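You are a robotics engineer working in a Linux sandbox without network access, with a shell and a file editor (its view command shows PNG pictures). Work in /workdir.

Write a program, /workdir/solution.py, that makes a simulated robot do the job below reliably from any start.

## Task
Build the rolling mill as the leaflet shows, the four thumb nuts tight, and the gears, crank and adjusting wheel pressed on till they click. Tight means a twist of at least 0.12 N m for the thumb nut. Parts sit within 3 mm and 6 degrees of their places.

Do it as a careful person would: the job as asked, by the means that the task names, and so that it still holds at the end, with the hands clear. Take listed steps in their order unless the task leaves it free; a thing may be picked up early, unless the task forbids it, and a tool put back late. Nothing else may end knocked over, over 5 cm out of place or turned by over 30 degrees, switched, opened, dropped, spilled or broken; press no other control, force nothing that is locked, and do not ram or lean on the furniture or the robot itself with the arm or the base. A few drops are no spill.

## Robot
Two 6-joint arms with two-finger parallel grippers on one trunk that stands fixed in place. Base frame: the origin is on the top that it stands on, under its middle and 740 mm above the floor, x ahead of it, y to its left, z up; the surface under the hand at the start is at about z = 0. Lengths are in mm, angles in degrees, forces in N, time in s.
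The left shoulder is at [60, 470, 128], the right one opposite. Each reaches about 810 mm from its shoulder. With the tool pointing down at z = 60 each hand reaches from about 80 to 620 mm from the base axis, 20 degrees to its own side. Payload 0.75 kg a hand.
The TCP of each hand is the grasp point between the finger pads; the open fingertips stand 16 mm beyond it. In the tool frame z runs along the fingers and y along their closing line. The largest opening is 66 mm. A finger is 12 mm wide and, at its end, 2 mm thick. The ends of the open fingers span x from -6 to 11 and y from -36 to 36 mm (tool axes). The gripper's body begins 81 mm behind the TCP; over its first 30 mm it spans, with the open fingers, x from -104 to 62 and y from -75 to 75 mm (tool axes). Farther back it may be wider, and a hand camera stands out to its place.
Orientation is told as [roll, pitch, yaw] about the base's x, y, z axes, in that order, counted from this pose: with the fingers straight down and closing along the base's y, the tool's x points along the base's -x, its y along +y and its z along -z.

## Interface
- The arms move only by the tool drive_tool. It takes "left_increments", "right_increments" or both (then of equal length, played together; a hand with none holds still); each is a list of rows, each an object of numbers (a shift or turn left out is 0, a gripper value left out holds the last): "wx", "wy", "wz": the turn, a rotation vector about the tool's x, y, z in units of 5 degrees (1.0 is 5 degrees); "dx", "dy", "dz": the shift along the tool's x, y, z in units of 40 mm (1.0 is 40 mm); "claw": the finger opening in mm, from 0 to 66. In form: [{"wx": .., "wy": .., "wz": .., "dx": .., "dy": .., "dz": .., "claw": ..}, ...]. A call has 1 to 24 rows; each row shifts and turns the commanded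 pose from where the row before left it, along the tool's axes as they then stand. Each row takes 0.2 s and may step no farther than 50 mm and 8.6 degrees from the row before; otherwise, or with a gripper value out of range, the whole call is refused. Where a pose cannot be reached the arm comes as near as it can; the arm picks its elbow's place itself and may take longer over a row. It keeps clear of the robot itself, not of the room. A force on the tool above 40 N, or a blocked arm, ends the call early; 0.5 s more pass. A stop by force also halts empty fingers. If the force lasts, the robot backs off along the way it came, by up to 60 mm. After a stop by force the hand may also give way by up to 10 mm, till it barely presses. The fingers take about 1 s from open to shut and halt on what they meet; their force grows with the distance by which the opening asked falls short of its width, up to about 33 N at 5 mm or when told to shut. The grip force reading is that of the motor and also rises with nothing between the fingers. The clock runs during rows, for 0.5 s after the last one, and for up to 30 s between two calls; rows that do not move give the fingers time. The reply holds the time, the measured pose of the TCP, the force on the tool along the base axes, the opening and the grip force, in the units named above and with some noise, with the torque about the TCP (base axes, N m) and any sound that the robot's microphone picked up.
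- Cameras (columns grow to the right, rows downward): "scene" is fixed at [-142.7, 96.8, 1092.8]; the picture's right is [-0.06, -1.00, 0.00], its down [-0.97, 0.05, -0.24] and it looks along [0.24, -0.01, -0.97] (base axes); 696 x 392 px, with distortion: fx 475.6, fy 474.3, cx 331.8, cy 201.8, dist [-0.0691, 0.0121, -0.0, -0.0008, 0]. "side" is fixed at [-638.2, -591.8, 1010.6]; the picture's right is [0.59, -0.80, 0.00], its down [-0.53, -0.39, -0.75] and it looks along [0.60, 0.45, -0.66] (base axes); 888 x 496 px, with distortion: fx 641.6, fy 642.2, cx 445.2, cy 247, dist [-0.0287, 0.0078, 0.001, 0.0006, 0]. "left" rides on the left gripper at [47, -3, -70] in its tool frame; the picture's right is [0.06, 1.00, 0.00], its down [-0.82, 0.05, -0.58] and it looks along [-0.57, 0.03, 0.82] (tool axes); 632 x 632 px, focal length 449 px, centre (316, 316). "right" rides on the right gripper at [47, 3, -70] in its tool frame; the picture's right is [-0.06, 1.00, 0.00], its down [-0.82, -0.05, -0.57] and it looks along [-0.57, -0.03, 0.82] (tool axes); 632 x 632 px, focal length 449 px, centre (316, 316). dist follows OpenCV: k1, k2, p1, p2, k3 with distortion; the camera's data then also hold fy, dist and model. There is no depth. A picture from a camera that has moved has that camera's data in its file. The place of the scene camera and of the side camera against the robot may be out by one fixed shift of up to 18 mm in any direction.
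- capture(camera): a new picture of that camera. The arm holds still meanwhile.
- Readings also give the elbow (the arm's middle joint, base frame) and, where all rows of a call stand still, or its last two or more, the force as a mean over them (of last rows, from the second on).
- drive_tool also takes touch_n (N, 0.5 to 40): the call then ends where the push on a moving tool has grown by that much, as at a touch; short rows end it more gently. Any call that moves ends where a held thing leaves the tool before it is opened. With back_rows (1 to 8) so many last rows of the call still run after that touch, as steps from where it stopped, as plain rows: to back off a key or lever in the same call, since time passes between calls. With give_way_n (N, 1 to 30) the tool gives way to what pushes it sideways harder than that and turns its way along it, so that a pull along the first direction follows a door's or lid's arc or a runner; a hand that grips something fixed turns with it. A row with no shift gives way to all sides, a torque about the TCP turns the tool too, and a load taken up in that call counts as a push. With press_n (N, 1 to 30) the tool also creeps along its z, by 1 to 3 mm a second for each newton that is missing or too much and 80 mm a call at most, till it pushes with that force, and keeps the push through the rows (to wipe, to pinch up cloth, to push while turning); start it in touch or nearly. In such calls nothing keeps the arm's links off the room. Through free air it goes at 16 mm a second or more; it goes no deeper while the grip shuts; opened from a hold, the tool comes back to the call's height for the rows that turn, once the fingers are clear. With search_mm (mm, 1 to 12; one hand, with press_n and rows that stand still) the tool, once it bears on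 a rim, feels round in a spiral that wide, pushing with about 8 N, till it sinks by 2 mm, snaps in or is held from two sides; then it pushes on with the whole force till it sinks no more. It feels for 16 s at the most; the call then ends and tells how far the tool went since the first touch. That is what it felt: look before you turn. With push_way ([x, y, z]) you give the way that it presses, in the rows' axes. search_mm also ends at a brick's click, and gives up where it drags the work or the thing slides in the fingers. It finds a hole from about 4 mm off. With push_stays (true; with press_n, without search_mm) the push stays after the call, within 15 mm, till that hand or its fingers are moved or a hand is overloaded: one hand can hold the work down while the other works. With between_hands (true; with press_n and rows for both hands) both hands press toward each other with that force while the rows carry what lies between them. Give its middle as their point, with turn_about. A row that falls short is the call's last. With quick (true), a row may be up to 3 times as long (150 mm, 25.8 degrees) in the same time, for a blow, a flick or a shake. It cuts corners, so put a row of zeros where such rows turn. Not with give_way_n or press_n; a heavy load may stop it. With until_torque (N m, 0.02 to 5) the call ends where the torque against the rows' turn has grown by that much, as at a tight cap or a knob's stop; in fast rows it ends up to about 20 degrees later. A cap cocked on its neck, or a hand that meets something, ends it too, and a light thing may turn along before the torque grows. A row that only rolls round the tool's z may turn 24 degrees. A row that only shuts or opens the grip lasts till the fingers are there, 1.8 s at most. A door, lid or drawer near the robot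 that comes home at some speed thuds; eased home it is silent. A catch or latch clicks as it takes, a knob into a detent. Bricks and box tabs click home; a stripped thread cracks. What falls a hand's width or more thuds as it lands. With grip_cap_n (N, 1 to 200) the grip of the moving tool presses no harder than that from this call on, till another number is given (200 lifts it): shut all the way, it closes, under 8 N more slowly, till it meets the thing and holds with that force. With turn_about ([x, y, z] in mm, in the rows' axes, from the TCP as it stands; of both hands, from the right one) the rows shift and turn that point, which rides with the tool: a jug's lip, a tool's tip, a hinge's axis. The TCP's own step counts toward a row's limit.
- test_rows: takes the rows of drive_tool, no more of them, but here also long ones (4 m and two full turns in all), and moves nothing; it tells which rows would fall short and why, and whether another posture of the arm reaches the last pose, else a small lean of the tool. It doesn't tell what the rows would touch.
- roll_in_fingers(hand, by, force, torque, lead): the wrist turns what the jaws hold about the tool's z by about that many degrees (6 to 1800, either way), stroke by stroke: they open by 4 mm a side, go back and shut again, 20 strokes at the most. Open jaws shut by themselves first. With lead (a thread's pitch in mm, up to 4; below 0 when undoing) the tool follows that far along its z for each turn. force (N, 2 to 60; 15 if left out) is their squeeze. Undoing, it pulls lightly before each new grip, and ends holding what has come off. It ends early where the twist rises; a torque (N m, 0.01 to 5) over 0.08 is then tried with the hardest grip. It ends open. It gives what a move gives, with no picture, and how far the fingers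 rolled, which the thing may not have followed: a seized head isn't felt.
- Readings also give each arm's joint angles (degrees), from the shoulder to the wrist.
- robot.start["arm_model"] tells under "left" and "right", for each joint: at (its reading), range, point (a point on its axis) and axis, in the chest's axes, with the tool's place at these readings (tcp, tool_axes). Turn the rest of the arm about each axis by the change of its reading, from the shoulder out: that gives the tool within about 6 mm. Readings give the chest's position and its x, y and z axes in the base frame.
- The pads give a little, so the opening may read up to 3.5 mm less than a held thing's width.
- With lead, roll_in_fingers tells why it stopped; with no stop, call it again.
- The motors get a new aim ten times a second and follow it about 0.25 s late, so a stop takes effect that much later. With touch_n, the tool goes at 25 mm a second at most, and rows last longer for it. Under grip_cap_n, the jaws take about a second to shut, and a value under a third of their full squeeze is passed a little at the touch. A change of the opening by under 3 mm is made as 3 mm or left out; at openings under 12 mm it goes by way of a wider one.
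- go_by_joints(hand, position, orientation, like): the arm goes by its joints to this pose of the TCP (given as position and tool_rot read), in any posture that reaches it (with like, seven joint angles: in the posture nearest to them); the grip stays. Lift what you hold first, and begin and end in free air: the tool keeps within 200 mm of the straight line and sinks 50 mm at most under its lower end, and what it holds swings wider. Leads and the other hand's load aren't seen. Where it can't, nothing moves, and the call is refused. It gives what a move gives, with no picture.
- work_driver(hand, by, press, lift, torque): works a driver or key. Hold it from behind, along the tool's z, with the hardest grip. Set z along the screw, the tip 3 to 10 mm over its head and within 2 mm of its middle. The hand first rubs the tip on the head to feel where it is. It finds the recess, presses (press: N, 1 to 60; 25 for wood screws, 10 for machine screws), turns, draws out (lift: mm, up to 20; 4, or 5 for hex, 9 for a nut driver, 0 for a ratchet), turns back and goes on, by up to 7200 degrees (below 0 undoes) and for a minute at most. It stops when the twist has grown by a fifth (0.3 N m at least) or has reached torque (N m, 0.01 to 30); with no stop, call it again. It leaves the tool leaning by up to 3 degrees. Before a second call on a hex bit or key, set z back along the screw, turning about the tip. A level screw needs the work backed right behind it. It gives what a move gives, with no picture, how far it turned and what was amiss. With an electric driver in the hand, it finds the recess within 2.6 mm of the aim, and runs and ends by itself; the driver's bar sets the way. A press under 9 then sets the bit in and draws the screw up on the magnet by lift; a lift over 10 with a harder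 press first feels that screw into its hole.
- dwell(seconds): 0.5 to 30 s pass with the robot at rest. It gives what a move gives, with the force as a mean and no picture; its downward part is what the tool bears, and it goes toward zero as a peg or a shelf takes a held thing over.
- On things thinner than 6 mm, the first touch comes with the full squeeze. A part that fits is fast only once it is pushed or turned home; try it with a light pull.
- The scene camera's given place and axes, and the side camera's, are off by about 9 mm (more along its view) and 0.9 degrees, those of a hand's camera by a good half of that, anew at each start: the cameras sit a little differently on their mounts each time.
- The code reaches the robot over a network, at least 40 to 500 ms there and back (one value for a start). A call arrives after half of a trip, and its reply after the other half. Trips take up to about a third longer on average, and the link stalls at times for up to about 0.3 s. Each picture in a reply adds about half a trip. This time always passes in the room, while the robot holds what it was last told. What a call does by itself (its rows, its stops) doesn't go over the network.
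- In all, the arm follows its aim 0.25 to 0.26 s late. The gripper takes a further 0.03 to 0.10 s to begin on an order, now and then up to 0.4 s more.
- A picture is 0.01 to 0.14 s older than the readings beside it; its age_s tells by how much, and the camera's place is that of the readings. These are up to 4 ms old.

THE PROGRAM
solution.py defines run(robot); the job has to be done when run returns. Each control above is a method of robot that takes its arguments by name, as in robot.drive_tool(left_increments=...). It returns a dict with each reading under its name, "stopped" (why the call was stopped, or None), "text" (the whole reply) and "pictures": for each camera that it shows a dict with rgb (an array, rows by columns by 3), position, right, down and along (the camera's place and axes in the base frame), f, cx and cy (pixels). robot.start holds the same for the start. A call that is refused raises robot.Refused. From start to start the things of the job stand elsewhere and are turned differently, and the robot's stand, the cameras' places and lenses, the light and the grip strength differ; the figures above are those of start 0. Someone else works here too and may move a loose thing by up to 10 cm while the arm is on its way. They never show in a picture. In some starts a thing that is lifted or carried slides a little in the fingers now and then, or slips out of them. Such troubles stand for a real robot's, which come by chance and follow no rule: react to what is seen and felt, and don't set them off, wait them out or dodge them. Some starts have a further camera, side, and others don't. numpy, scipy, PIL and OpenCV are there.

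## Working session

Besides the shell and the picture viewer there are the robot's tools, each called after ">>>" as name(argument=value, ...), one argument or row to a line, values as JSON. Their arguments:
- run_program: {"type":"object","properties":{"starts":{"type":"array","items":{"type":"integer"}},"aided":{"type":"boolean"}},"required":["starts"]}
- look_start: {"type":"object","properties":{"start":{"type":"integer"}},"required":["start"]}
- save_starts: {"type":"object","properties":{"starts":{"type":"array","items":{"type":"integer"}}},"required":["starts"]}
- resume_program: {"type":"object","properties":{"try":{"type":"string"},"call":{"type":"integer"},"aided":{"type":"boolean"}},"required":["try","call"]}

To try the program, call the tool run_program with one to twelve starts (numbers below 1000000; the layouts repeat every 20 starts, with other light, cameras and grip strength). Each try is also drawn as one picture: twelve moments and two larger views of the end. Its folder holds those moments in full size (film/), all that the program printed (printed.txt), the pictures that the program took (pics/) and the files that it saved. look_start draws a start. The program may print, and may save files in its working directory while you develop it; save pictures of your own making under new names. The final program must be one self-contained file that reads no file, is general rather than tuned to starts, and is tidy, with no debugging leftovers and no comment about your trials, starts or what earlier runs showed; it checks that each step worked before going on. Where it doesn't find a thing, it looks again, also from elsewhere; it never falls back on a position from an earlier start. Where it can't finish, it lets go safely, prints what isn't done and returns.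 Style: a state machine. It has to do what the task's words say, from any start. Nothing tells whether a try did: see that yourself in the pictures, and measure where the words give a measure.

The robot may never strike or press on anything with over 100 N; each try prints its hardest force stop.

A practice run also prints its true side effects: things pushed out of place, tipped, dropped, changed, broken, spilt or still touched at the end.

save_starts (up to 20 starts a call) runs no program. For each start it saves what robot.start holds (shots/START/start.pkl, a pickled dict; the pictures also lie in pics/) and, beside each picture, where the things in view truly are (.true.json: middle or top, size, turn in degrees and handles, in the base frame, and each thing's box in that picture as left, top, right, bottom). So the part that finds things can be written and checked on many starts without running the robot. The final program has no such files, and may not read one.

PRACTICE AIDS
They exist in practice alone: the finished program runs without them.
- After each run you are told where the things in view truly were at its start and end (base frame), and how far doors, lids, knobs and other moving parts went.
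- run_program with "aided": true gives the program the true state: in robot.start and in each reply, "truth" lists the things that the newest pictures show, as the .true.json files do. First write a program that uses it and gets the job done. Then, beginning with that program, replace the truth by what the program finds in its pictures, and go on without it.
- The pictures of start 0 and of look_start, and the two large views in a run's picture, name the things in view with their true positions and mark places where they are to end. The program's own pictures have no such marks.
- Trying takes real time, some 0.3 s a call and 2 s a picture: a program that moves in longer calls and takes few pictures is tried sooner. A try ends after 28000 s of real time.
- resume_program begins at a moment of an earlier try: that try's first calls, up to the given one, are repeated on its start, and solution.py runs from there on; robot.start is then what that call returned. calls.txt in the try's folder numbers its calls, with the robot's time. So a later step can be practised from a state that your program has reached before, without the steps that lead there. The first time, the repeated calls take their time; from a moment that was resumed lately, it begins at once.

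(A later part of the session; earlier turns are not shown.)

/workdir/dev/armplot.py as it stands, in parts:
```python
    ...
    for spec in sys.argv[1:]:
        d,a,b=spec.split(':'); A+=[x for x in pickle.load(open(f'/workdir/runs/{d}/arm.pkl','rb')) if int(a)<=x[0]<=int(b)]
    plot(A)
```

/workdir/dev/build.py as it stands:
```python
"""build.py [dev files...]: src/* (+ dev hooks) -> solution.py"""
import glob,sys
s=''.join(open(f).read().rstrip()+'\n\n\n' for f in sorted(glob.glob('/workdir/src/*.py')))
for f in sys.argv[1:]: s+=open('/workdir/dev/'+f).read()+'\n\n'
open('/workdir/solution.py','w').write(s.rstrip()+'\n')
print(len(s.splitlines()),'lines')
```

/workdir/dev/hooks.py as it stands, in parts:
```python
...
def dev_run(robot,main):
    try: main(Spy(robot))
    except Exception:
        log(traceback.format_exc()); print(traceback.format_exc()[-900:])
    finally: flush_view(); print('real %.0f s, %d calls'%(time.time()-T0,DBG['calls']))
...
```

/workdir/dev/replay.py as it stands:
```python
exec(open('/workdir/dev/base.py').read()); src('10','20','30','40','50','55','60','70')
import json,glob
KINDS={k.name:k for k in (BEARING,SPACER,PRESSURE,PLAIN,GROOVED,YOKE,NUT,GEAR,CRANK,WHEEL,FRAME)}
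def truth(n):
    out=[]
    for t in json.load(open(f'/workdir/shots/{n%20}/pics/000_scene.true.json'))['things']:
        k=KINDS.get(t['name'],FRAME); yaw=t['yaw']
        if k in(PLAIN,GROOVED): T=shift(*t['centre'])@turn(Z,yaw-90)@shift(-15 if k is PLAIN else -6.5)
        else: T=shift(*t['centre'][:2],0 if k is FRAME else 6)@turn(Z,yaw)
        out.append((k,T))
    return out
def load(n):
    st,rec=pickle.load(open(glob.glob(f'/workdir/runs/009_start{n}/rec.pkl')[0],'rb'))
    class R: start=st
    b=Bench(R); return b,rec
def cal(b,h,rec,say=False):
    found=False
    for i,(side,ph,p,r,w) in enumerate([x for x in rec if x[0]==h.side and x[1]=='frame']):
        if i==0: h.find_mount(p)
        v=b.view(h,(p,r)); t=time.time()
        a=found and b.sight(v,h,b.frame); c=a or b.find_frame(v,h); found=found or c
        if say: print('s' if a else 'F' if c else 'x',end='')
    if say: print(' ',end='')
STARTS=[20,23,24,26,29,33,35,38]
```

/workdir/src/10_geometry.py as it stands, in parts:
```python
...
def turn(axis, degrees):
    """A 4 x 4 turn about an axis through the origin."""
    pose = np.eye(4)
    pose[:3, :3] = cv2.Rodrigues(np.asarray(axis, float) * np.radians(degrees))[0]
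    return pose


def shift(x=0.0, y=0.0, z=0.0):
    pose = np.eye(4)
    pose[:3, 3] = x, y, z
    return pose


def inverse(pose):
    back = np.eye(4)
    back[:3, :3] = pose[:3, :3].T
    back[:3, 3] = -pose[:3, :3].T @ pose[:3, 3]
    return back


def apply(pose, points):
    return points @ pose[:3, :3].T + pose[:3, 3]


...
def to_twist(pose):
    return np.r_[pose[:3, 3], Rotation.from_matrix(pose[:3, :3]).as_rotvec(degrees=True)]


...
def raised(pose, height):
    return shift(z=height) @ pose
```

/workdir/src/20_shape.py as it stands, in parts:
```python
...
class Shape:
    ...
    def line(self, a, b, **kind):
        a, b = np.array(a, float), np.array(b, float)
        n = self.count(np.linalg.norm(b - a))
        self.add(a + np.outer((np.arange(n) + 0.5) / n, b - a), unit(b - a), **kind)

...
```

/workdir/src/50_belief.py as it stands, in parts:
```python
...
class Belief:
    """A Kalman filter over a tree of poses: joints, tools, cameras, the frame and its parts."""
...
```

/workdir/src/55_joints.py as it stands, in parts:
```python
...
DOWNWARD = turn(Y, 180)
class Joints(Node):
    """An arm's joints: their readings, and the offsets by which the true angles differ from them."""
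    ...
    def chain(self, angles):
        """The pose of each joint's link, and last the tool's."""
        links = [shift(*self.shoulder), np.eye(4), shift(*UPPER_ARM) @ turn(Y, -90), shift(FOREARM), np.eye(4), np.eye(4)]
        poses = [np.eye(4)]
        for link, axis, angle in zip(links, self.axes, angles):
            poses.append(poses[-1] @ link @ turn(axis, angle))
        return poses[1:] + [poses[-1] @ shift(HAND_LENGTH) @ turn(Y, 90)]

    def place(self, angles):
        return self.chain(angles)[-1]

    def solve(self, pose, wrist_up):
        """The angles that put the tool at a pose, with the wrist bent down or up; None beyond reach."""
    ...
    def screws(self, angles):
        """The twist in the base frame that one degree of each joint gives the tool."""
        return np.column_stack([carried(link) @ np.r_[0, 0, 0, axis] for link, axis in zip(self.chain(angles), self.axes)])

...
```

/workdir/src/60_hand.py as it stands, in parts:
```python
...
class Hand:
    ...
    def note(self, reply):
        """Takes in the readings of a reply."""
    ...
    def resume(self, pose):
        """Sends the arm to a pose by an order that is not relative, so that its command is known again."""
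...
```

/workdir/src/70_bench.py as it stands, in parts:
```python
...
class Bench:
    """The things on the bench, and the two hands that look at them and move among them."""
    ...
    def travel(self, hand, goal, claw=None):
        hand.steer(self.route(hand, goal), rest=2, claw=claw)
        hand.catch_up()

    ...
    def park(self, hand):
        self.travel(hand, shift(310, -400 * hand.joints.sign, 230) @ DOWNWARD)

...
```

>>> run_program(
  starts=[20,26],
)

```text
start 20: the program ran to its end; ended at 202 s after 124 calls; force stops 0; side effects: none; picture: runs/011_start20/film.png
truly, at the start (base frame, mm): mill frame middle [129.0, 60.0, 73.0], turned -80.0 degrees; bottom bearing middle [68.0, 297.0, 16.0], turned -90.0 degrees; bottom bearing middle [153.0, 297.0, 16.0], turned -90.0 degrees; spacer bearing middle [68.0, 245.0, 23.0], turned -90.0 degrees; spacer bearing middle [153.0, 245.0, 23.0], turned -90.0 degrees; pressure block middle [67.0, 193.0, 17.0], turned -90.0 degrees; pressure block middle [152.0, 193.0, 17.0], turned -90.0 degrees; plain roller middle [210.0, -248.0, 22.0], turned -5.0 degrees; grooved roller middle [276.0, -246.0, 22.0], turned -5.0 degrees; yoke middle [234.0, 244.0, 22.0], turned -90.0 degrees; thumb nut middle [36.0, -149.0, 13.0], turned -95.0 degrees; thumb nut middle [31.0, -201.0, 13.0], turned -95.0 degrees; thumb nut middle [26.0, -252.0, 13.0], turned -95.0 degrees; thumb nut middle [21.0, -304.0, 13.0], turned -95.0 degrees; gear middle [151.0, -163.0, 13.0], turned -95.0 degrees; gear middle [145.0, -229.0, 13.0], turned -95.0 degrees
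truly, at the end (base frame, mm): mill frame middle [129.0, 60.0, 73.0], turned -80.0 degrees; bottom bearing middle [68.0, 297.0, 16.0], turned -90.0 degrees; bottom bearing middle [153.0, 297.0, 16.0], turned -90.0 degrees; spacer bearing middle [68.0, 245.0, 23.0], turned -90.0 degrees; spacer bearing middle [153.0, 245.0, 23.0], turned -90.0 degrees; pressure block middle [67.0, 193.0, 17.0], turned -90.0 degrees; pressure block middle [152.0, 193.0, 17.0], turned -90.0 degrees; plain roller middle [210.0, -248.0, 22.0], turned -5.0 degrees; grooved roller middle [276.0, -246.0, 22.0], turned -5.0 degrees; yoke middle [234.0, 244.0, 22.0], turned -90.0 degrees; thumb nut middle [36.0, -149.0, 13.0], turned -95.0 degrees; thumb nut middle [31.0, -201.0, 13.0], turned -95.0 degrees; thumb nut middle [26.0, -252.0, 13.0], turned -95.0 degrees; thumb nut middle [21.0, -304.0, 13.0], turned -95.0 degrees; gear middle [151.0, -163.0, 13.0], turned -95.0 degrees; gear middle [145.0, -229.0, 13.0], turned -95.0 degrees
real 218 s, 124 calls

start 26: the program ran to its end; ended at 207 s after 124 calls; force stops 0; side effects: none; picture: runs/011_start26/film.png
truly, at the start (base frame, mm): mill frame middle [169.0, -1.0, 73.0], turned -61.0 degrees; bottom bearing middle [69.0, 294.0, 16.0], turned -103.0 degrees; bottom bearing middle [152.0, 275.0, 16.0], turned -103.0 degrees; spacer bearing middle [58.0, 243.0, 23.0], turned -103.0 degrees; spacer bearing middle [141.0, 225.0, 23.0], turned -103.0 degrees; pressure block middle [47.0, 192.0, 17.0], turned -103.0 degrees; pressure block middle [130.0, 174.0, 17.0], turned -103.0 degrees; plain roller middle [216.0, -251.0, 22.0], turned -3.0 degrees; grooved roller middle [282.0, -246.0, 22.0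], turned -3.0 degrees; yoke middle [220.0, 207.0, 22.0], turned -103.0 degrees; thumb nut middle [38.0, -158.0, 13.0], turned -93.0 degrees; thumb nut middle [36.0, -210.0, 13.0], turned -93.0 degrees; thumb nut middle [33.0, -262.0, 13.0], turned -93.0 degrees; thumb nut middle [30.0, -314.0, 13.0], turned -93.0 degrees; gear middle [154.0, -169.0, 13.0], turned -93.0 degrees; gear middle [150.0, -234.0, 13.0], turned -93.0 degrees
truly, at the end (base frame, mm): mill frame middle [169.0, -1.0, 73.0], turned -61.0 degrees; bottom bearing middle [69.0, 294.0, 16.0], turned -103.0 degrees; bottom bearing middle [152.0, 275.0, 16.0], turned -103.0 degrees; spacer bearing middle [58.0, 243.0, 23.0], turned -103.0 degrees; spacer bearing middle [141.0, 225.0, 23.0], turned -103.0 degrees; pressure block middle [47.0, 192.0, 17.0], turned -103.0 degrees; pressure block middle [130.0, 174.0, 17.0], turned -103.0 degrees; plain roller middle [216.0, -251.0, 22.0], turned -3.0 degrees; grooved roller middle [282.0, -246.0, 22.0], turned -3.0 degrees; yoke middle [220.0, 207.0, 22.0], turned -103.0 degrees; thumb nut middle [38.0, -158.0, 13.0], turned -93.0 degrees; thumb nut middle [36.0, -210.0, 13.0], turned -93.0 degrees; thumb nut middle [33.0, -262.0, 13.0], turned -93.0 degrees; thumb nut middle [30.0, -314.0, 13.0], turned -93.0 degrees; gear middle [154.0, -169.0, 13.0], turned -93.0 degrees; gear middle [150.0, -234.0, 13.0], turned -93.0 degrees
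real 213 s, 124 calls
```

```bash
cd /workdir && cat > /tmp/a.py <<'E'
import pickle,numpy as np,cv2,glob
np.set_printoptions(precision=2,suppress=True,linewidth=200)
im=np.full((600,1500,3),255,np.uint8)
for r,d in enumerate(sorted(glob.glob('runs/011_*'))):
    D=pickle.load(open(d+'/d.pkl','rb'))
    C=np.array([x[0] for x in D['stair']]);R=np.array([x[1] for x in D['stair']])
    for j in range(6):
        P=np.c_[125+250*j+(C[:,j]+2.25)*90,150+300*r-(R[:,j]-R[:,j].mean())*90].astype(np.int32)
        cv2.polylines(im,[P],False,(200,0,0),1,cv2.LINE_AA); [cv2.circle(im,tuple(p),2,(0,0,255),-1) for p in P.tolist()]
    for x in D['creep']: print('creep',x[0][0],x[1]-x[0],x[3])
    for k in ('oneway','dither','dither2'):
        R=np.array([x[1] for x in D[k]]); print(k,R.mean(0),R.std(0).round(3))
cv2.imwrite('/tmp/m.png',im)
E
python3 /tmp/a.py
```

```text
creep 1.0 [ 0.02  0.53 -0.46 -0.04  0.24 -0.34] 71.5
creep 1.0 [ 0.04  0.54 -0.15 -0.01  0.21 -0.31] 72.8
creep 1.0 [ 0.05  0.51 -0.05 -0.01  0.14 -0.3 ] 74.2
creep 1.0 [ 0.06  0.54 -0.01  0.01  0.17 -0.3 ] 75.6
creep 1.0 [ 0.06  0.54  0.03  0.01  0.14 -0.3 ] 77.0
creep -1.0 [0.52 1.67 1.28 0.18 0.03 0.85] 78.0
creep -1.0 [0.51 1.65 1.11 0.17 0.02 0.75] 79.3
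creep -1.0 [ 0.51  1.6   1.08  0.16 -0.01  0.75] 80.7
creep -1.0 [0.49 1.6  0.95 0.16 0.12 0.73] 82.1
creep -1.0 [0.49 1.56 0.93 0.15 0.09 0.72] 83.5
oneway [-0.24  0.35  0.25 -0.09 -0.03 -0.41] [0.18 0.06 0.24 0.12 0.23 0.14]
dither [-0.01  1.18  0.32 -0.06  0.38 -0.06] [0.08 0.18 0.31 0.05 0.22 0.09]
dither2 [-0.03  1.04  0.34 -0.01  0.63 -0.3 ] [0.07 0.23 0.27 0.07 0.22 0.13]
creep 1.0 [-0.12 -0.12  0.7  -0.02 -0.29 -0.39] 74.3
creep 1.0 [-0.12  0.12  0.67  0.04 -0.02 -0.37] 75.7
creep 1.0 [-0.12  0.12  0.71  0.04 -0.06 -0.37] 77.1
creep 1.0 [-0.1   0.12  0.76  0.04 -0.1  -0.36] 78.5
creep 1.0 [-0.12  0.22  0.66  0.05 -0.   -0.37] 79.9
creep -1.0 [-0.02  1.68  1.24  0.12  0.46  0.4 ] 80.9
creep -1.0 [-0.02  1.5   1.35 -0.04 -0.06  0.29] 82.3
creep -1.0 [-0.02  1.5   1.27 -0.04  0.01  0.29] 83.7
creep -1.0 [-0.05  1.47  1.23 -0.05 -0.01  0.26] 85.1
creep -1.0 [-0.05  1.48  1.14 -0.05  0.06  0.16] 86.5
oneway [-0.24  0.58  0.06 -0.15  0.15 -0.32] [0.06 0.12 0.29 0.11 0.16 0.09]
dither [-0.05  1.18  0.8   0.1  -0.16 -0.03] [0.08 0.13 0.25 0.1  0.23 0.1 ]
dither2 [-0.23  0.95  1.22  0.21 -0.27 -0.37] [0.08 0.16 0.23 0.12 0.11 0.07]
```

View /tmp/m.png

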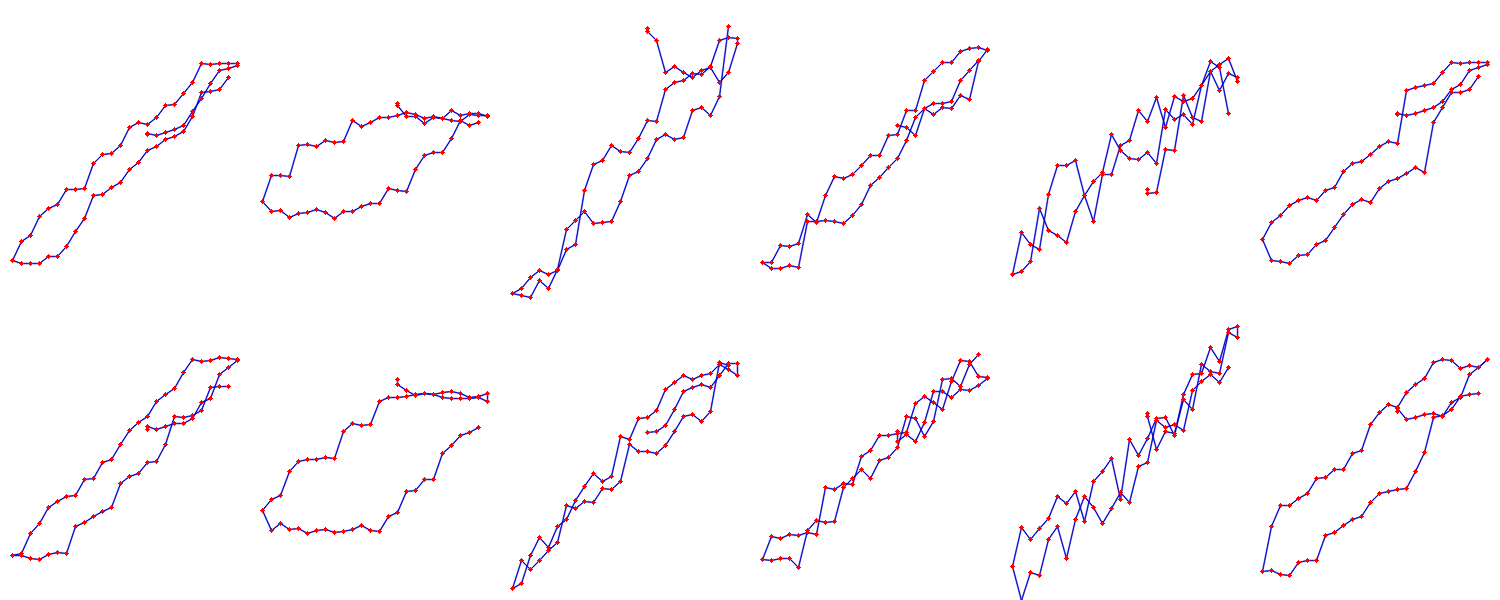

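```bash
cd /workdir && cat > /tmp/a.py <<'E'
exec(open('/workdir/dev/replay.py').read())
J=Joints(Belief(),1); q0=J.solve(shift(170,-20,205)@turn(Z,70)@DOWNWARD,False); print(q0)
for r,d in enumerate(sorted(glob.glob('runs/011_*'))):
    D=pickle.load(open(d+'/d.pkl','rb'))
    for k in ('oneway','dither','dither2') if r==0 else ('oneway',):
        print(k)
        for x in D[k]: print('  ',x[1],to_twist(inverse(J.place(q0))@J.place(q0+x[1])),x[2])
E
python3 /tmp/a.py; grep -n "drive_tool" runs/011_start20/calls.txt | sed -n '72,76p' | cut -c1-400
```

```text
[76.26 21.16 65.32 -0.   93.52  6.26]
oneway
   [-0.12  0.24  0.52 -0.14 -0.05 -0.35] [ 1.01 -1.54  4.68  0.21  0.69 -0.23] [0.3, -0.6, -0.3]
   [-0.06  0.31  0.65 -0.04 -0.26 -0.19] [ 0.71 -0.68  5.88  0.11  0.69 -0.13] [0.1, 0.5, 1.6]
   [-0.12  0.32  0.06 -0.27 -0.06 -0.37] [-0.65 -1.9   2.92  0.31  0.29 -0.23] [0.4, 0.3, 2.1]
   [-0.32  0.3   0.36 -0.05 -0.16 -0.55] [-0.08 -2.74  4.3   0.1   0.49 -0.23] [0.4, 0.2, 1.8]
   [-0.53  0.44  0.24  0.05 -0.19 -0.66] [-0.87 -4.04  4.8  -0.    0.5  -0.13] [1.0, 1.1, 1.5]
   [-0.51  0.41  0.    0.05  0.08 -0.54] [-0.64 -3.92  3.3   0.    0.5  -0.03] [0.3, 2.0, 2.2]
   [-0.2   0.37 -0.1  -0.03  0.53 -0.33] [ 0.85 -1.82  2.47  0.11  0.8  -0.13] [-0.3, -1.8, -0.4]
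   [-0.05  0.42  0.24 -0.26 -0.13 -0.29] [-0.38 -1.25  4.6   0.31  0.49 -0.23] [1.1, 1.0, 2.2]
dither
   [ 0.1   1.15  0.4  -0.    0.46 -0.03] [ 1.52  0.64 11.31  0.22  1.99 -0.13] [-1.2, -1.8, -1.4]
   [ 0.03  1.01  0.52 -0.14  0.19 -0.01] [ 1.04 -0.36 10.83  0.32  1.69 -0.03] [0.2, 1.9, 1.3]
   [-0.17  0.87  0.9  -0.04 -0.07 -0.2 ] [ 1.44 -1.66 11.73  0.22  1.69 -0.03] [0.1, -0.8, -0.3]
   [-0.06  1.15  0.01 -0.06  0.34 -0.09] [-0.27 -0.63  9.36  0.22  1.49 -0.03] [1.3, 1.8, 0.7]
   [-0.01  1.49 -0.16 -0.11  0.58  0.05] [-0.4  -0.47 11.24  0.32  1.89  0.07] [1.6, 4.6, 1.2]
   [ 0.08  1.2   0.22 -0.09  0.69  0.05] [ 1.65  0.16 10.81  0.33  2.09 -0.03] [-0.9, -3.7, -2.8]
   [-0.03  1.4   0.17 -0.01  0.44 -0.16] [ 0.33 -0.3  12.13  0.22  1.99 -0.13] [1.0, 5.6, 2.3]
   [ 0.01  1.17  0.53  0.    0.41 -0.11] [ 1.7  -0.06 12.11  0.22  2.09 -0.13] [-0.2, -0.2, -0.8]
dither2
   [-0.02  1.11  0.28 -0.03  0.41 -0.15] [ 0.93 -0.32 10.43  0.22  1.79 -0.13] [-0.6, 1.4, 0.8]
   [ 0.02  1.13  0.58  0.02  0.59 -0.31] [ 2.56 -0.05 12.08  0.22  2.29 -0.33] [-0.6, -0.9, -1.4]
   [ 0.02  1.36  0.53  0.11  0.3  -0.3 ] [ 1.18  0.46 13.71  0.12  2.19 -0.33] [1.1, 5.1, 1.1]
   [-0.02  0.83  0.03 -0.03  0.95 -0.35] [ 2.27 -0.51  6.81  0.22  1.79 -0.33] [-1.8, -5.1, -1.7]
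   [ 0.06  1.27  0.48  0.02  0.55 -0.17] [ 1.98  0.37 12.69  0.23  2.29 -0.23] [-0.2, -2.9, -1.9]
   [-0.    0.71  0.36 -0.01  0.94 -0.23] [ 3.5  -0.42  7.49  0.22  1.99 -0.23] [-1.3, -6.3, -3.3]
   [-0.17  1.2  -0.2  -0.14  0.71 -0.6 ] [ 0.12 -1.84  8.64  0.31  1.69 -0.43] [0.2, -0.2, -0.3]
   [-0.13  0.74  0.62 -0.02  0.55 -0.26] [ 2.84 -1.44  9.1   0.22  1.89 -0.13] [1.4, 3.5, 1.1]
oneway
   [-0.15  0.49  0.33 -0.14 -0.02 -0.3 ] [ 0.15 -1.72  5.7   0.22  0.78 -0.14] [0.1, -2.0, -0.5]
   [-0.24  0.85 -0.57 -0.25  0.43 -0.39] [-1.72 -2.65  3.92  0.32  0.68 -0.14] [0.7, -1.1, 1.8]
   [-0.15  0.42  0.02 -0.27  0.07 -0.21] [-0.47 -2.15  3.52  0.32  0.48 -0.04] [0.4, -0.2, 1.6]
   [-0.23  0.55  0.07 -0.23  0.19 -0.38] [-0.11 -2.69  4.8   0.32  0.78 -0.14] [1.1, 1.1, 1.1]
   [-0.36  0.56  0.25 -0.    0.28 -0.49] [ 0.75 -3.    5.78  0.11  1.08 -0.13] [-0.2, -2.4, -0.2]
   [-0.2   0.66 -0.14 -0.24  0.29 -0.25] [-0.56 -2.43  4.61  0.32  0.78 -0.04] [0.1, 0.2, 1.2]
   [-0.28  0.5   0.09  0.04 -0.01 -0.21] [-0.64 -2.08  4.52  0.02  0.58  0.06] [1.0, 0.6, 1.4]
   [-0.26  0.59  0.4  -0.11  0.02 -0.3 ] [ 0.31 -2.52  6.79  0.22  0.98 -0.04] [-0.2, -1.7, -0.9]
74:74 80.7 s drive_tool
75:75 82.1 s drive_tool
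76:76 83.5 s drive_tool
77:77 84.6 s drive_tool
78:78 86.8 s drive_tool
```

```bash
cd /workdir && cat > dev/x_fric.py <<'E'
def main(robot):
    b=Bench(robot); L,h=b.hands['left'],b.hands['right']; D={}
    for x in (L,h): x.resume(raised(x.tool.pose,20))
    b.park(L); T=shift(200,-120,205)@turn(Z,60)@DOWNWARD; b.travel(h,T)
    q0=h.joints.read
    def rec(name,r):
        h.note(r); D.setdefault(name,[]).append(np.r_[to_twist(inverse(T)@h.joints.place(h.joints.read)),h.joints.read-q0,r['t']])
    def go(name,rows,**k): rec(name,robot.drive_tool(right_increments=rows,**k))
    try:
        for k in range(6): go('zero',[{}])
        for k in range(8): go('tiny',[{'dz':(-1)**k*.01/40}])
        for k in range(8): go('tinyturn',[{'wz':(-1)**k*.01/5}])
        for k in range(8): go('half',[{'dz':.5/40},{'dz':-.5/40}])
        for k in range(8): go('five',[{'dz':-5/40},{},{'dz':5/40}])
        for k in range(8): go('fiverest',[{'dz':-5/40},{},{'dz':5/40},{},{},{},{}])
        for k in range(8): go('fivetouch',[{'dz':-5/40},{},{'dz':5/40}],touch_n=30)
        for k in range(8): go('twenty',[{'dz':-20/40},{}]+[{'dz':5/40}]*4); go('twenty',[{}]*2)
        for k in range(4): rec('dwell',robot.dwell(seconds=2))
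        for k in range(8): h.resume(T); D.setdefault('joints',[]).append(np.r_[to_twist(inverse(T)@h.joints.place(h.joints.read)),h.joints.read-q0,0]); h.joints.read=q0
    finally: pickle.dump(D,open('d.pkl','wb'))
def run(robot): dev_run(robot,main)
E
python3 dev/build.py hooks.py x_fric.py
```

```text
1484 lines
```

>>> run_program(
  starts=[20],
)

```text
start 20: the program ran to its end; ended at 123 s after 86 calls; force stops 0; side effects: none; picture: runs/012_start20/film.png
truly, at the start (base frame, mm): mill frame middle [129.0, 60.0, 73.0], turned -80.0 degrees; bottom bearing middle [68.0, 297.0, 16.0], turned -90.0 degrees; bottom bearing middle [153.0, 297.0, 16.0], turned -90.0 degrees; spacer bearing middle [68.0, 245.0, 23.0], turned -90.0 degrees; spacer bearing middle [153.0, 245.0, 23.0], turned -90.0 degrees; pressure block middle [67.0, 193.0, 17.0], turned -90.0 degrees; pressure block middle [152.0, 193.0, 17.0], turned -90.0 degrees; plain roller middle [210.0, -248.0, 22.0], turned -5.0 degrees; grooved roller middle [276.0, -246.0, 22.0], turned -5.0 degrees; yoke middle [234.0, 244.0, 22.0], turned -90.0 degrees; thumb nut middle [36.0, -149.0, 13.0], turned -95.0 degrees; thumb nut middle [31.0, -201.0, 13.0], turned -95.0 degrees; thumb nut middle [26.0, -252.0, 13.0], turned -95.0 degrees; thumb nut middle [21.0, -304.0, 13.0], turned -95.0 degrees; gear middle [151.0, -163.0, 13.0], turned -95.0 degrees; gear middle [145.0, -229.0, 13.0], turned -95.0 degrees
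truly, at the end (base frame, mm): mill frame middle [129.0, 60.0, 73.0], turned -80.0 degrees; bottom bearing middle [68.0, 297.0, 16.0], turned -90.0 degrees; bottom bearing middle [153.0, 297.0, 16.0], turned -90.0 degrees; spacer bearing middle [68.0, 245.0, 23.0], turned -90.0 degrees; spacer bearing middle [153.0, 245.0, 23.0], turned -90.0 degrees; pressure block middle [67.0, 193.0, 17.0], turned -90.0 degrees; pressure block middle [152.0, 193.0, 17.0], turned -90.0 degrees; plain roller middle [210.0, -248.0, 22.0], turned -5.0 degrees; grooved roller middle [276.0, -246.0, 22.0], turned -5.0 degrees; yoke middle [234.0, 244.0, 22.0], turned -90.0 degrees; thumb nut middle [36.0, -149.0, 13.0], turned -95.0 degrees; thumb nut middle [31.0, -201.0, 13.0], turned -95.0 degrees; thumb nut middle [26.0, -252.0, 13.0], turned -95.0 degrees; thumb nut middle [21.0, -304.0, 13.0], turned -95.0 degrees; gear middle [151.0, -163.0, 13.0], turned -95.0 degrees; gear middle [145.0, -229.0, 13.0], turned -95.0 degrees
real 127 s, 86 calls
```

```bash
cd /workdir && python3 - <<'E'
import pickle,numpy as np
np.set_printoptions(precision=1,suppress=True,linewidth=200)
D=pickle.load(open('runs/012_start20/d.pkl','rb'))
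for k,v in D.items():
    v=np.array(v); print(k,'dt %.1f'%np.diff(v[:,-1]).mean(),'std',v[:,:12].std(0).round(2).tolist()); print(v[:,:3].T)
E
```

```text
zero dt 1.0 std [0.44, 0.13, 0.05, 0.04, 0.11, 0.05, 0.01, 0.02, 0.03, 0.02, 0.11, 0.05]
[[-0.1 -1.1 -1.2 -1.3 -1.3 -1.4]
 [ 0.6  0.9  0.9  1.   1.   1. ]
 [ 0.6  0.6  0.6  0.5  0.5  0.5]]
tiny dt 1.0 std [0.16, 0.1, 0.07, 0.0, 0.03, 0.0, 0.01, 0.03, 0.04, 0.0, 0.03, 0.01]
[[-1.5 -1.4 -1.5 -1.5 -1.7 -1.8 -1.8 -1.8]
 [ 1.1  1.2  1.2  1.2  1.2  1.3  1.4  1.4]
 [ 0.5  0.4  0.4  0.4  0.4  0.3  0.3  0.3]]
tinyturn dt 1.0 std [0.15, 0.06, 0.11, 0.0, 0.07, 0.03, 0.01, 0.02, 0.05, 0.01, 0.09, 0.03]
[[-1.8 -1.9 -1.9 -2.  -2.  -1.6 -1.7 -1.7]
 [ 1.4  1.5  1.5  1.5  1.5  1.5  1.6  1.6]
 [ 0.3  0.3  0.2  0.2  0.2  0.1 -0.  -0. ]]
half dt 1.2 std [0.19, 0.11, 0.07, 0.0, 0.05, 0.03, 0.02, 0.02, 0.03, 0.01, 0.06, 0.03]
[[-1.7 -1.9 -2.  -2.1 -2.3 -2.3 -2.2 -2.2]
 [ 1.6  1.5  1.6  1.6  1.8  1.8  1.8  1.8]
 [-0.1 -0.2 -0.2 -0.3 -0.2 -0.1 -0.1 -0.1]]
five dt 1.4 std [0.3, 0.08, 0.33, 0.0, 0.08, 0.0, 0.01, 0.03, 0.09, 0.01, 0.07, 0.01]
[[-4.  -3.5 -3.5 -3.7 -3.9 -4.  -4.4 -4. ]
 [ 2.1  2.2  2.2  2.4  2.1  2.2  2.2  2.2]
 [-3.3 -3.  -3.2 -3.5 -3.8 -3.8 -4.  -3.8]]
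fiverest dt 2.2 std [0.39, 0.17, 0.41, 0.04, 0.11, 0.05, 0.03, 0.02, 0.08, 0.04, 0.14, 0.04]
[[-3.7 -2.8 -3.6 -3.6 -4.  -3.8 -3.  -3.2]
 [ 1.9  1.9  2.   2.   2.2  2.3  2.2  2.3]
 [-2.3 -2.4 -2.7 -2.5 -2.4 -1.8 -1.6 -2.9]]
fivetouch dt 1.4 std [0.42, 0.07, 0.79, 0.0, 0.1, 0.0, 0.01, 0.02, 0.16, 0.01, 0.1, 0.01]
[[-4.4 -4.2 -4.  -3.8 -3.6 -3.  -3.3 -3.7]
 [ 2.4  2.4  2.5  2.6  2.4  2.3  2.3  2.5]
 [-4.2 -4.1 -2.8 -2.6 -2.2 -2.2 -2.3 -2.2]]
twenty dt 1.6 std [0.53, 0.13, 1.08, 0.0, 0.14, 0.03, 0.02, 0.02, 0.2, 0.02, 0.13, 0.02]
[[-4.  -3.9 -5.5 -5.4 -4.4 -4.4 -4.8 -4.4 -4.3 -4.2 -4.1 -4.  -4.2 -4.4 -3.6 -3.5]
 [ 2.5  2.5  2.7  2.7  2.4  2.4  2.7  2.4  2.5  2.4  2.5  2.4  2.5  2.6  2.8  2.8]
 [-2.9 -2.7 -5.1 -4.8 -5.  -4.6 -3.2 -2.1 -3.  -2.8 -3.2 -2.8 -3.3 -3.  -1.7 -1.4]]
dwell dt 2.8 std [0.31, 0.02, 0.26, 0.0, 0.04, 0.0, 0.0, 0.04, 0.1, 0.01, 0.05, 0.0]
[[-3.2 -3.  -2.8 -2.3]
 [ 2.7  2.8  2.8  2.7]
 [-1.  -0.8 -0.6 -0.3]]
joints dt 0.0 std [0.1, 0.19, 0.4, 0.0, 0.07, 0.03, 0.03, 0.03, 0.05, 0.01, 0.03, 0.02]
[[0.2 0.3 0.4 0.4 0.4 0.5 0.5 0.6]
 [1.8 1.5 1.4 1.4 1.3 1.2 1.2 1.2]
 [2.6 2.8 3.  3.1 3.4 3.5 3.7 3.8]]
```

```bash
cd /workdir && cat > dev/x_fric.py <<'E'
def main(robot):
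    b=Bench(robot); L,h=b.hands['left'],b.hands['right']; D={}
    for x in (L,h): x.resume(raised(x.tool.pose,20))
    b.park(L); T=shift(170,-20,205)@turn(Z,70)@DOWNWARD; b.travel(h,T)
    q0=h.joints.read
    def rec(name,r):
        h.note(r); D.setdefault(name,[]).append(np.r_[to_twist(inverse(T)@h.joints.place(h.joints.read)),h.joints.read-q0,r['t']])
    def go(name,rows,**k): rec(name,robot.drive_tool(right_increments=rows,**k))
    try:
        for k in range(14): rec('dwell',robot.dwell(seconds=2))
        for k in range(10): go('y8',[{'dy':-8/40},{},{'dy':8/40},{}])
        for k in range(10): go('x8',[{'dx':-8/40},{},{'dx':8/40},{}])
        for k in range(10): go('wy2',[{'wy':-2/5},{},{'wy':2/5},{}])
        for k in range(10): go('wz2',[{'wz':-2/5},{},{'wz':2/5},{}])
        for k in range(20): go('stairx',[{'dx':.5/40},{}])
        for k in range(20): go('stairy',[{'dy':.5/40},{}])
        for k in range(20): go('stairz',[{'dz':.8/40},{}])
    finally: pickle.dump(D,open('d.pkl','wb'))
def run(robot): dev_run(robot,main)
E
python3 dev/build.py hooks.py x_fric.py
```

```text
1482 lines
```

>>> run_program(
  starts=[20],
)

```text
start 20: the program ran to its end; ended at 182 s after 118 calls; force stops 0; side effects: none; picture: runs/013_start20/film.png
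truly, at the start (base frame, mm): mill frame middle [129.0, 60.0, 73.0], turned -80.0 degrees; bottom bearing middle [68.0, 297.0, 16.0], turned -90.0 degrees; bottom bearing middle [153.0, 297.0, 16.0], turned -90.0 degrees; spacer bearing middle [68.0, 245.0, 23.0], turned -90.0 degrees; spacer bearing middle [153.0, 245.0, 23.0], turned -90.0 degrees; pressure block middle [67.0, 193.0, 17.0], turned -90.0 degrees; pressure block middle [152.0, 193.0, 17.0], turned -90.0 degrees; plain roller middle [210.0, -248.0, 22.0], turned -5.0 degrees; grooved roller middle [276.0, -246.0, 22.0], turned -5.0 degrees; yoke middle [234.0, 244.0, 22.0], turned -90.0 degrees; thumb nut middle [36.0, -149.0, 13.0], turned -95.0 degrees; thumb nut middle [31.0, -201.0, 13.0], turned -95.0 degrees; thumb nut middle [26.0, -252.0, 13.0], turned -95.0 degrees; thumb nut middle [21.0, -304.0, 13.0], turned -95.0 degrees; gear middle [151.0, -163.0, 13.0], turned -95.0 degrees; gear middle [145.0, -229.0, 13.0], turned -95.0 degrees
truly, at the end (base frame, mm): mill frame middle [129.0, 60.0, 73.0], turned -80.0 degrees; bottom bearing middle [68.0, 297.0, 16.0], turned -90.0 degrees; bottom bearing middle [153.0, 297.0, 16.0], turned -90.0 degrees; spacer bearing middle [68.0, 245.0, 23.0], turned -90.0 degrees; spacer bearing middle [153.0, 245.0, 23.0], turned -90.0 degrees; pressure block middle [67.0, 193.0, 17.0], turned -90.0 degrees; pressure block middle [152.0, 193.0, 17.0], turned -90.0 degrees; plain roller middle [210.0, -248.0, 22.0], turned -5.0 degrees; grooved roller middle [276.0, -246.0, 22.0], turned -5.0 degrees; yoke middle [234.0, 244.0, 22.0], turned -90.0 degrees; thumb nut middle [36.0, -149.0, 13.0], turned -95.0 degrees; thumb nut middle [31.0, -201.0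, 13.0], turned -95.0 degrees; thumb nut middle [26.0, -252.0, 13.0], turned -95.0 degrees; thumb nut middle [21.0, -304.0, 13.0], turned -95.0 degrees; gear middle [151.0, -163.0, 13.0], turned -95.0 degrees; gear middle [145.0, -229.0, 13.0], turned -95.0 degrees
real 177 s, 118 calls
```

```bash
cd /workdir && python3 - <<'E'
import pickle,numpy as np,cv2
D=pickle.load(open('runs/013_start20/d.pkl','rb'))
V=np.vstack([np.array(v) for v in D.values()]); H=105; im=np.full((H*9,1400,3),255,np.uint8); i=0
for k,v in D.items(): cv2.line(im,(20+i*12,0),(20+i*12,2000),(0,0,0)); cv2.putText(im,k,(22+i*12,12),0,.45,(0,0,0)); i+=len(v)
for r,(c,s,n) in enumerate([(0,7,'x'),(1,7,'y'),(2,7,'z')]+[(6+j,45,'j%d'%(j+1)) for j in range(6)]):
    P=np.c_[20+12*np.arange(len(V)),H*(r+.5)-(V[:,c]-(V[:,c].max()+V[:,c].min())/2)*s].astype(np.int32)
    cv2.polylines(im,[P],False,(200,0,0),1,cv2.LINE_AA); [cv2.circle(im,tuple(p),2,(0,0,255),-1) for p in P.tolist()]; cv2.putText(im,n,(0,int(H*(r+.5))),0,.45,(0,0,0))
cv2.imwrite('/tmp/m.png',im)
for k,v in D.items(): print(k,(np.diff(np.array(v)[3:,:12],axis=0).std(0)/1.41).round(2).tolist())
E
```

```text
dwell [0.08, 0.03, 0.07, 0.0, 0.0, 0.02, 0.0, 0.02, 0.03, 0.0, 0.02, 0.02]
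y8 [0.24, 0.85, 0.43, 0.04, 0.07, 0.04, 0.12, 0.04, 0.13, 0.03, 0.16, 0.08]
x8 [0.56, 0.05, 0.29, 0.0, 0.0, 0.03, 0.01, 0.13, 0.2, 0.0, 0.09, 0.02]
wy2 [0.18, 0.25, 0.68, 0.09, 0.09, 0.0, 0.02, 0.07, 0.14, 0.09, 0.11, 0.02]
wz2 [0.74, 0.22, 0.15, 0.07, 0.18, 0.19, 0.02, 0.03, 0.05, 0.08, 0.18, 0.19]
stairx [0.23, 0.08, 0.56, 0.0, 0.06, 0.02, 0.01, 0.05, 0.11, 0.01, 0.06, 0.02]
stairy [0.12, 0.34, 0.08, 0.02, 0.04, 0.03, 0.04, 0.03, 0.04, 0.02, 0.05, 0.03]
stairz [0.14, 0.07, 0.43, 0.0, 0.05, 0.0, 0.01, 0.04, 0.11, 0.01, 0.12, 0.01]
```

View /tmp/m.png

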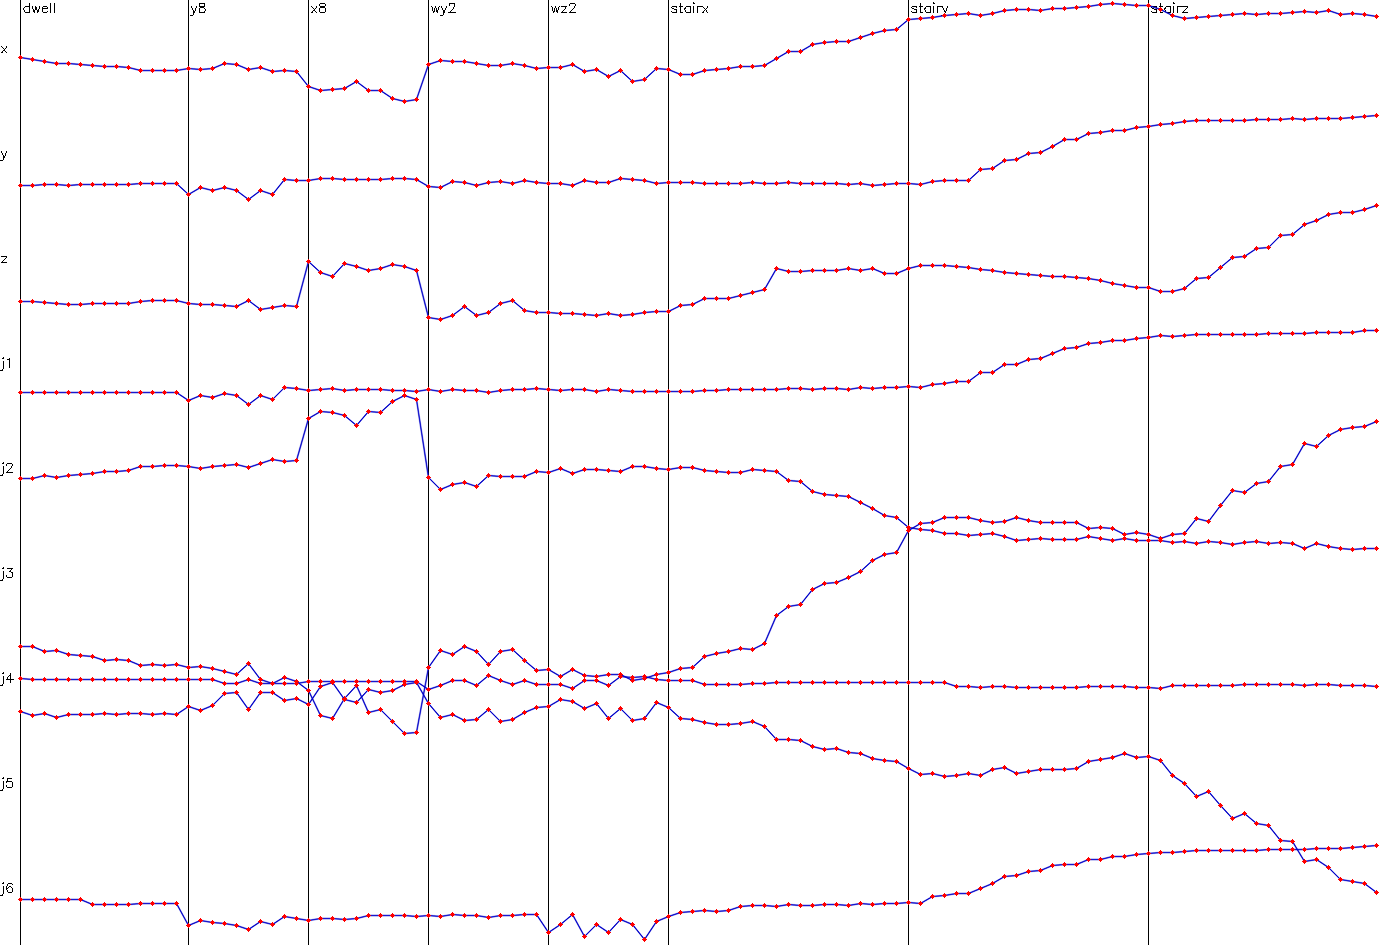

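```bash
cd /workdir && cat > dev/sagfit.py <<'E'
exec(open('/workdir/dev/replay.py').read())
def feats(J,q):
    ch=J.chain(q); S=J.screws(q)
    pts=[ch[2][:3,3],ch[3][:3,3],apply(ch[-1],np.array([0,0,-100.])),ch[-1][:3,3]]
    G=np.array([(S[:3].T+np.radians(np.cross(S[3:].T,p)))[:,2] for p in pts])  # dz per degree
    G[0,2:]=0; G[1,3:]=0
    return G
for d in sorted(sum([glob.glob('/workdir/runs/%s*'%a) for a in sys.argv[1:]],[])):
    A=pickle.load(open(d+'/arm.pkl','rb'))
    for side in ('left','right'):
        J=Joints(Belief(),1 if side=='right' else -1); R=[a for a in A if a[1]==side]; rows=[]
        for p,a in zip(R,R[1:]):
            if a[2] in('lower','press','screw') or a[3]: continue
            rows.append((a[4]-a[5],a[6],a[5]-p[5],feats(J,a[5])))
        o=''
        for j in range(6):
            r=[x for x in rows if x[2][j]*x[1][j]>.5]
            if len(r)<7: o+=' | -'; continue
            y=np.array([x[0][j] for x in r]); s=np.array([x[1][j] for x in r]); g=np.array([x[3][2,j] for x in r])
            M=np.c_[g,s,np.ones(len(r))] if j in(1,2,4) else np.c_[s,np.ones(len(r))]
            c=np.linalg.lstsq(M,y,rcond=None)[0]; o+=' | %s ±%.2f'%(c,(y-M@c).std())
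        print(d[-2:],side[0],o)
E
python3 dev/sagfit.py 010; python3 - <<'E'
exec(open('/workdir/dev/sagfit.py').read().split('for d in')[0])
im=np.full((420,1500,3),255,np.uint8)
for d in glob.glob('/workdir/runs/010*'):
    A=pickle.load(open(d+'/arm.pkl','rb'))
    for side in ('left','right'):
        J=Joints(Belief(),1 if side=='right' else -1); R=[a for a in A if a[1]==side]
        for p,a in zip(R,R[1:]):
            if a[2]=='lower': continue
            G=feats(J,a[5])
            for k,j in enumerate((1,2,4)):
                if (a[5]-p[5])[j]*a[6][j]>.4:
                    cv2.circle(im,(int(500*k+80-G[2,j]*42),int(120-(a[4]-a[5])[j]*80)),3,(0,0,255) if a[6][j]>0 else (255,0,0),1 if a[3] else -1)
for y in range(-3,2): cv2.line(im,(0,120-80*y),(1500,120-80*y),(200,200,200)); cv2.putText(im,str(y),(0,120-80*y),0,.4,(0,0,0))
for k in range(3): cv2.line(im,(500*k+80,0),(500*k+80,500),(0,0,0))
cv2.imwrite('/tmp/m.png',im)
E
```

```text
20 l  | [ 0.23 -0.05] ±0.27 | [ 0.1   0.34 -0.18] ±0.27 | [0.35 0.48 0.87] ±0.20 | [ 0.12 -0.  ] ±0.20 | [-1.26  0.11  0.42] ±0.21 | [ 0.27 -0.18] ±0.43
20 r  | - | [0.1  0.41 0.03] ±0.15 | [-0.1   0.54 -1.07] ±0.30 | - | [ 0.59  0.18 -0.01] ±0.22 | -
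23 l  | [ 0.24 -0.02] ±0.11 | [0.12 0.52 0.  ] ±0.22 | [-0.1   0.71 -1.25] ±0.26 | - | [0.17 0.24 0.17] ±0.23 | [ 0.21 -0.03] ±0.20
23 r  | - | - | - | - | - | -
26 l  | [ 0.32 -0.03] ±0.17 | [ 0.11  0.47 -0.17] ±0.25 | [ 0.03  0.32 -0.27] ±0.23 | - | [ 0.86 -0.05  0.06] ±0.21 | [0.3  0.05] ±0.25
26 r  | [0.25 0.01] ±0.17 | [0.26 0.81 1.09] ±0.21 | [-0.48  0.4  -3.06] ±0.35 | [0.08 0.03] ±0.16 | [ 0.64  0.02 -0.01] ±0.20 | [0.2  0.05] ±0.19
38 l  | [0.19 0.01] ±0.12 | [0.16 0.39 0.26] ±0.17 | [ 0.02  0.4  -0.36] ±0.20 | [0.04 0.02] ±0.09 | [ 0.35  0.09 -0.12] ±0.19 | [ 0.23 -0.18] ±0.37
38 r  | - | - | - | - | - | -
```

View /tmp/m.png

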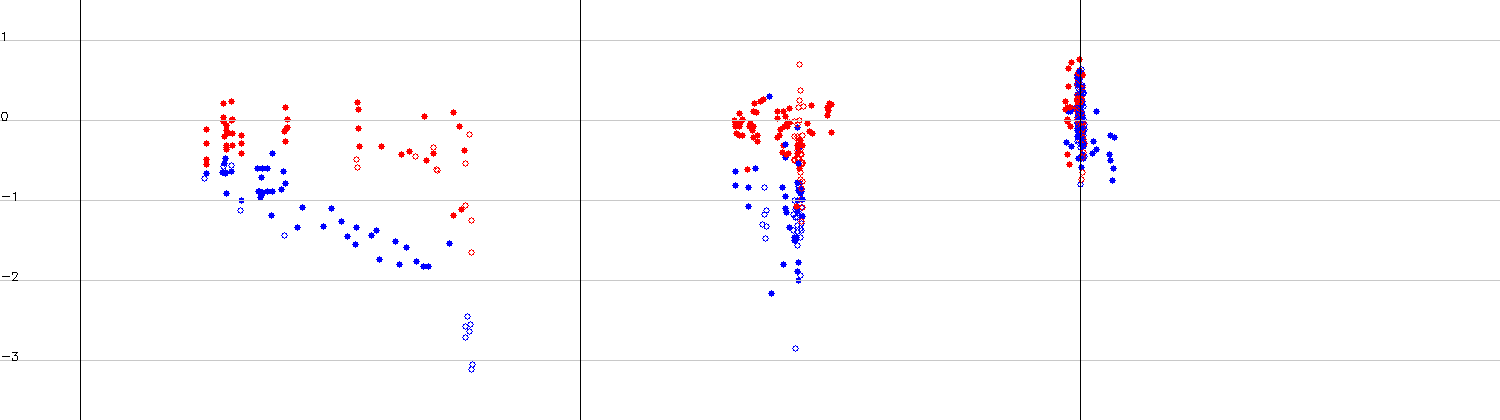

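```bash
cd /workdir && python3 - <<'E'
exec(open('/workdir/dev/sagfit.py').read().split('for d in')[0])
for d in sorted(glob.glob('/workdir/runs/010*')):
    A=pickle.load(open(d+'/arm.pkl','rb'))
    for side in ('left','right'):
        J=Joints(Belief(),1 if side=='right' else -1); R=[a for a in A if a[1]==side]
        if len(R)<25: continue
        tau=[];G=[]
        for a in R:
            S=J.screws(a[5]); p=J.place(a[5])[:3,3]
            Jv=(S[:3].T+np.radians(np.cross(S[3:].T,p)))*57.3/1000
            tau.append(Jv@a[8]+S[3:].T@np.array(a[9])); G.append(feats(J,a[5]))
        tau=np.array(tau); G=np.array(G); lag=np.array([a[4]-a[5] for a in R]); o=''
        for j in range(6):
            M=np.c_[lag[:,j],G[:,2,j]] if j in(1,2,3,4) else lag[:,j:j+1]
            c=np.linalg.lstsq(M,tau[:,j],rcond=None)[0]; o+=' | %s r%.2f'%(c,np.corrcoef(M@c,tau[:,j])[0,1])
        print(d[-2:],side[0],o)
E
```

```text
20 l  | [-0.33] r0.39 | [-1.13  0.14] r0.46 | [-2.04  0.26] r0.86 | [-0.04 -0.05] r0.02 | [-0.07 -0.23] r0.02 | [-0.04] r0.49
20 r  | [-0.36] r0.37 | [-0.28 -0.19] r0.74 | [-1.72  0.03] r0.64 | [-0.18  0.2 ] r0.22 | [0.48 0.56] r0.16 | [-0.13] r0.71
23 l  | [-0.37] r0.47 | [-0.33 -0.02] r0.42 | [-1.96  0.29] r0.78 | [-0.13  0.02] r0.14 | [0.12 1.47] r0.13 | [-0.13] r0.66
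26 l  | [-0.55] r0.67 | [ 0.4  -0.12] r0.50 | [-2.4   0.26] r0.73 | [ 0.16 -0.1 ] r0.21 | [0.34 1.2 ] r0.20 | [-0.12] r0.73
38 l  | [-0.49] r0.40 | [ 0.28 -0.12] r0.57 | [-2.84  0.38] r0.86 | [-0.08  0.22] r0.23 | [ 0.63 -0.17] r0.17 | [-0.11] r0.68
```

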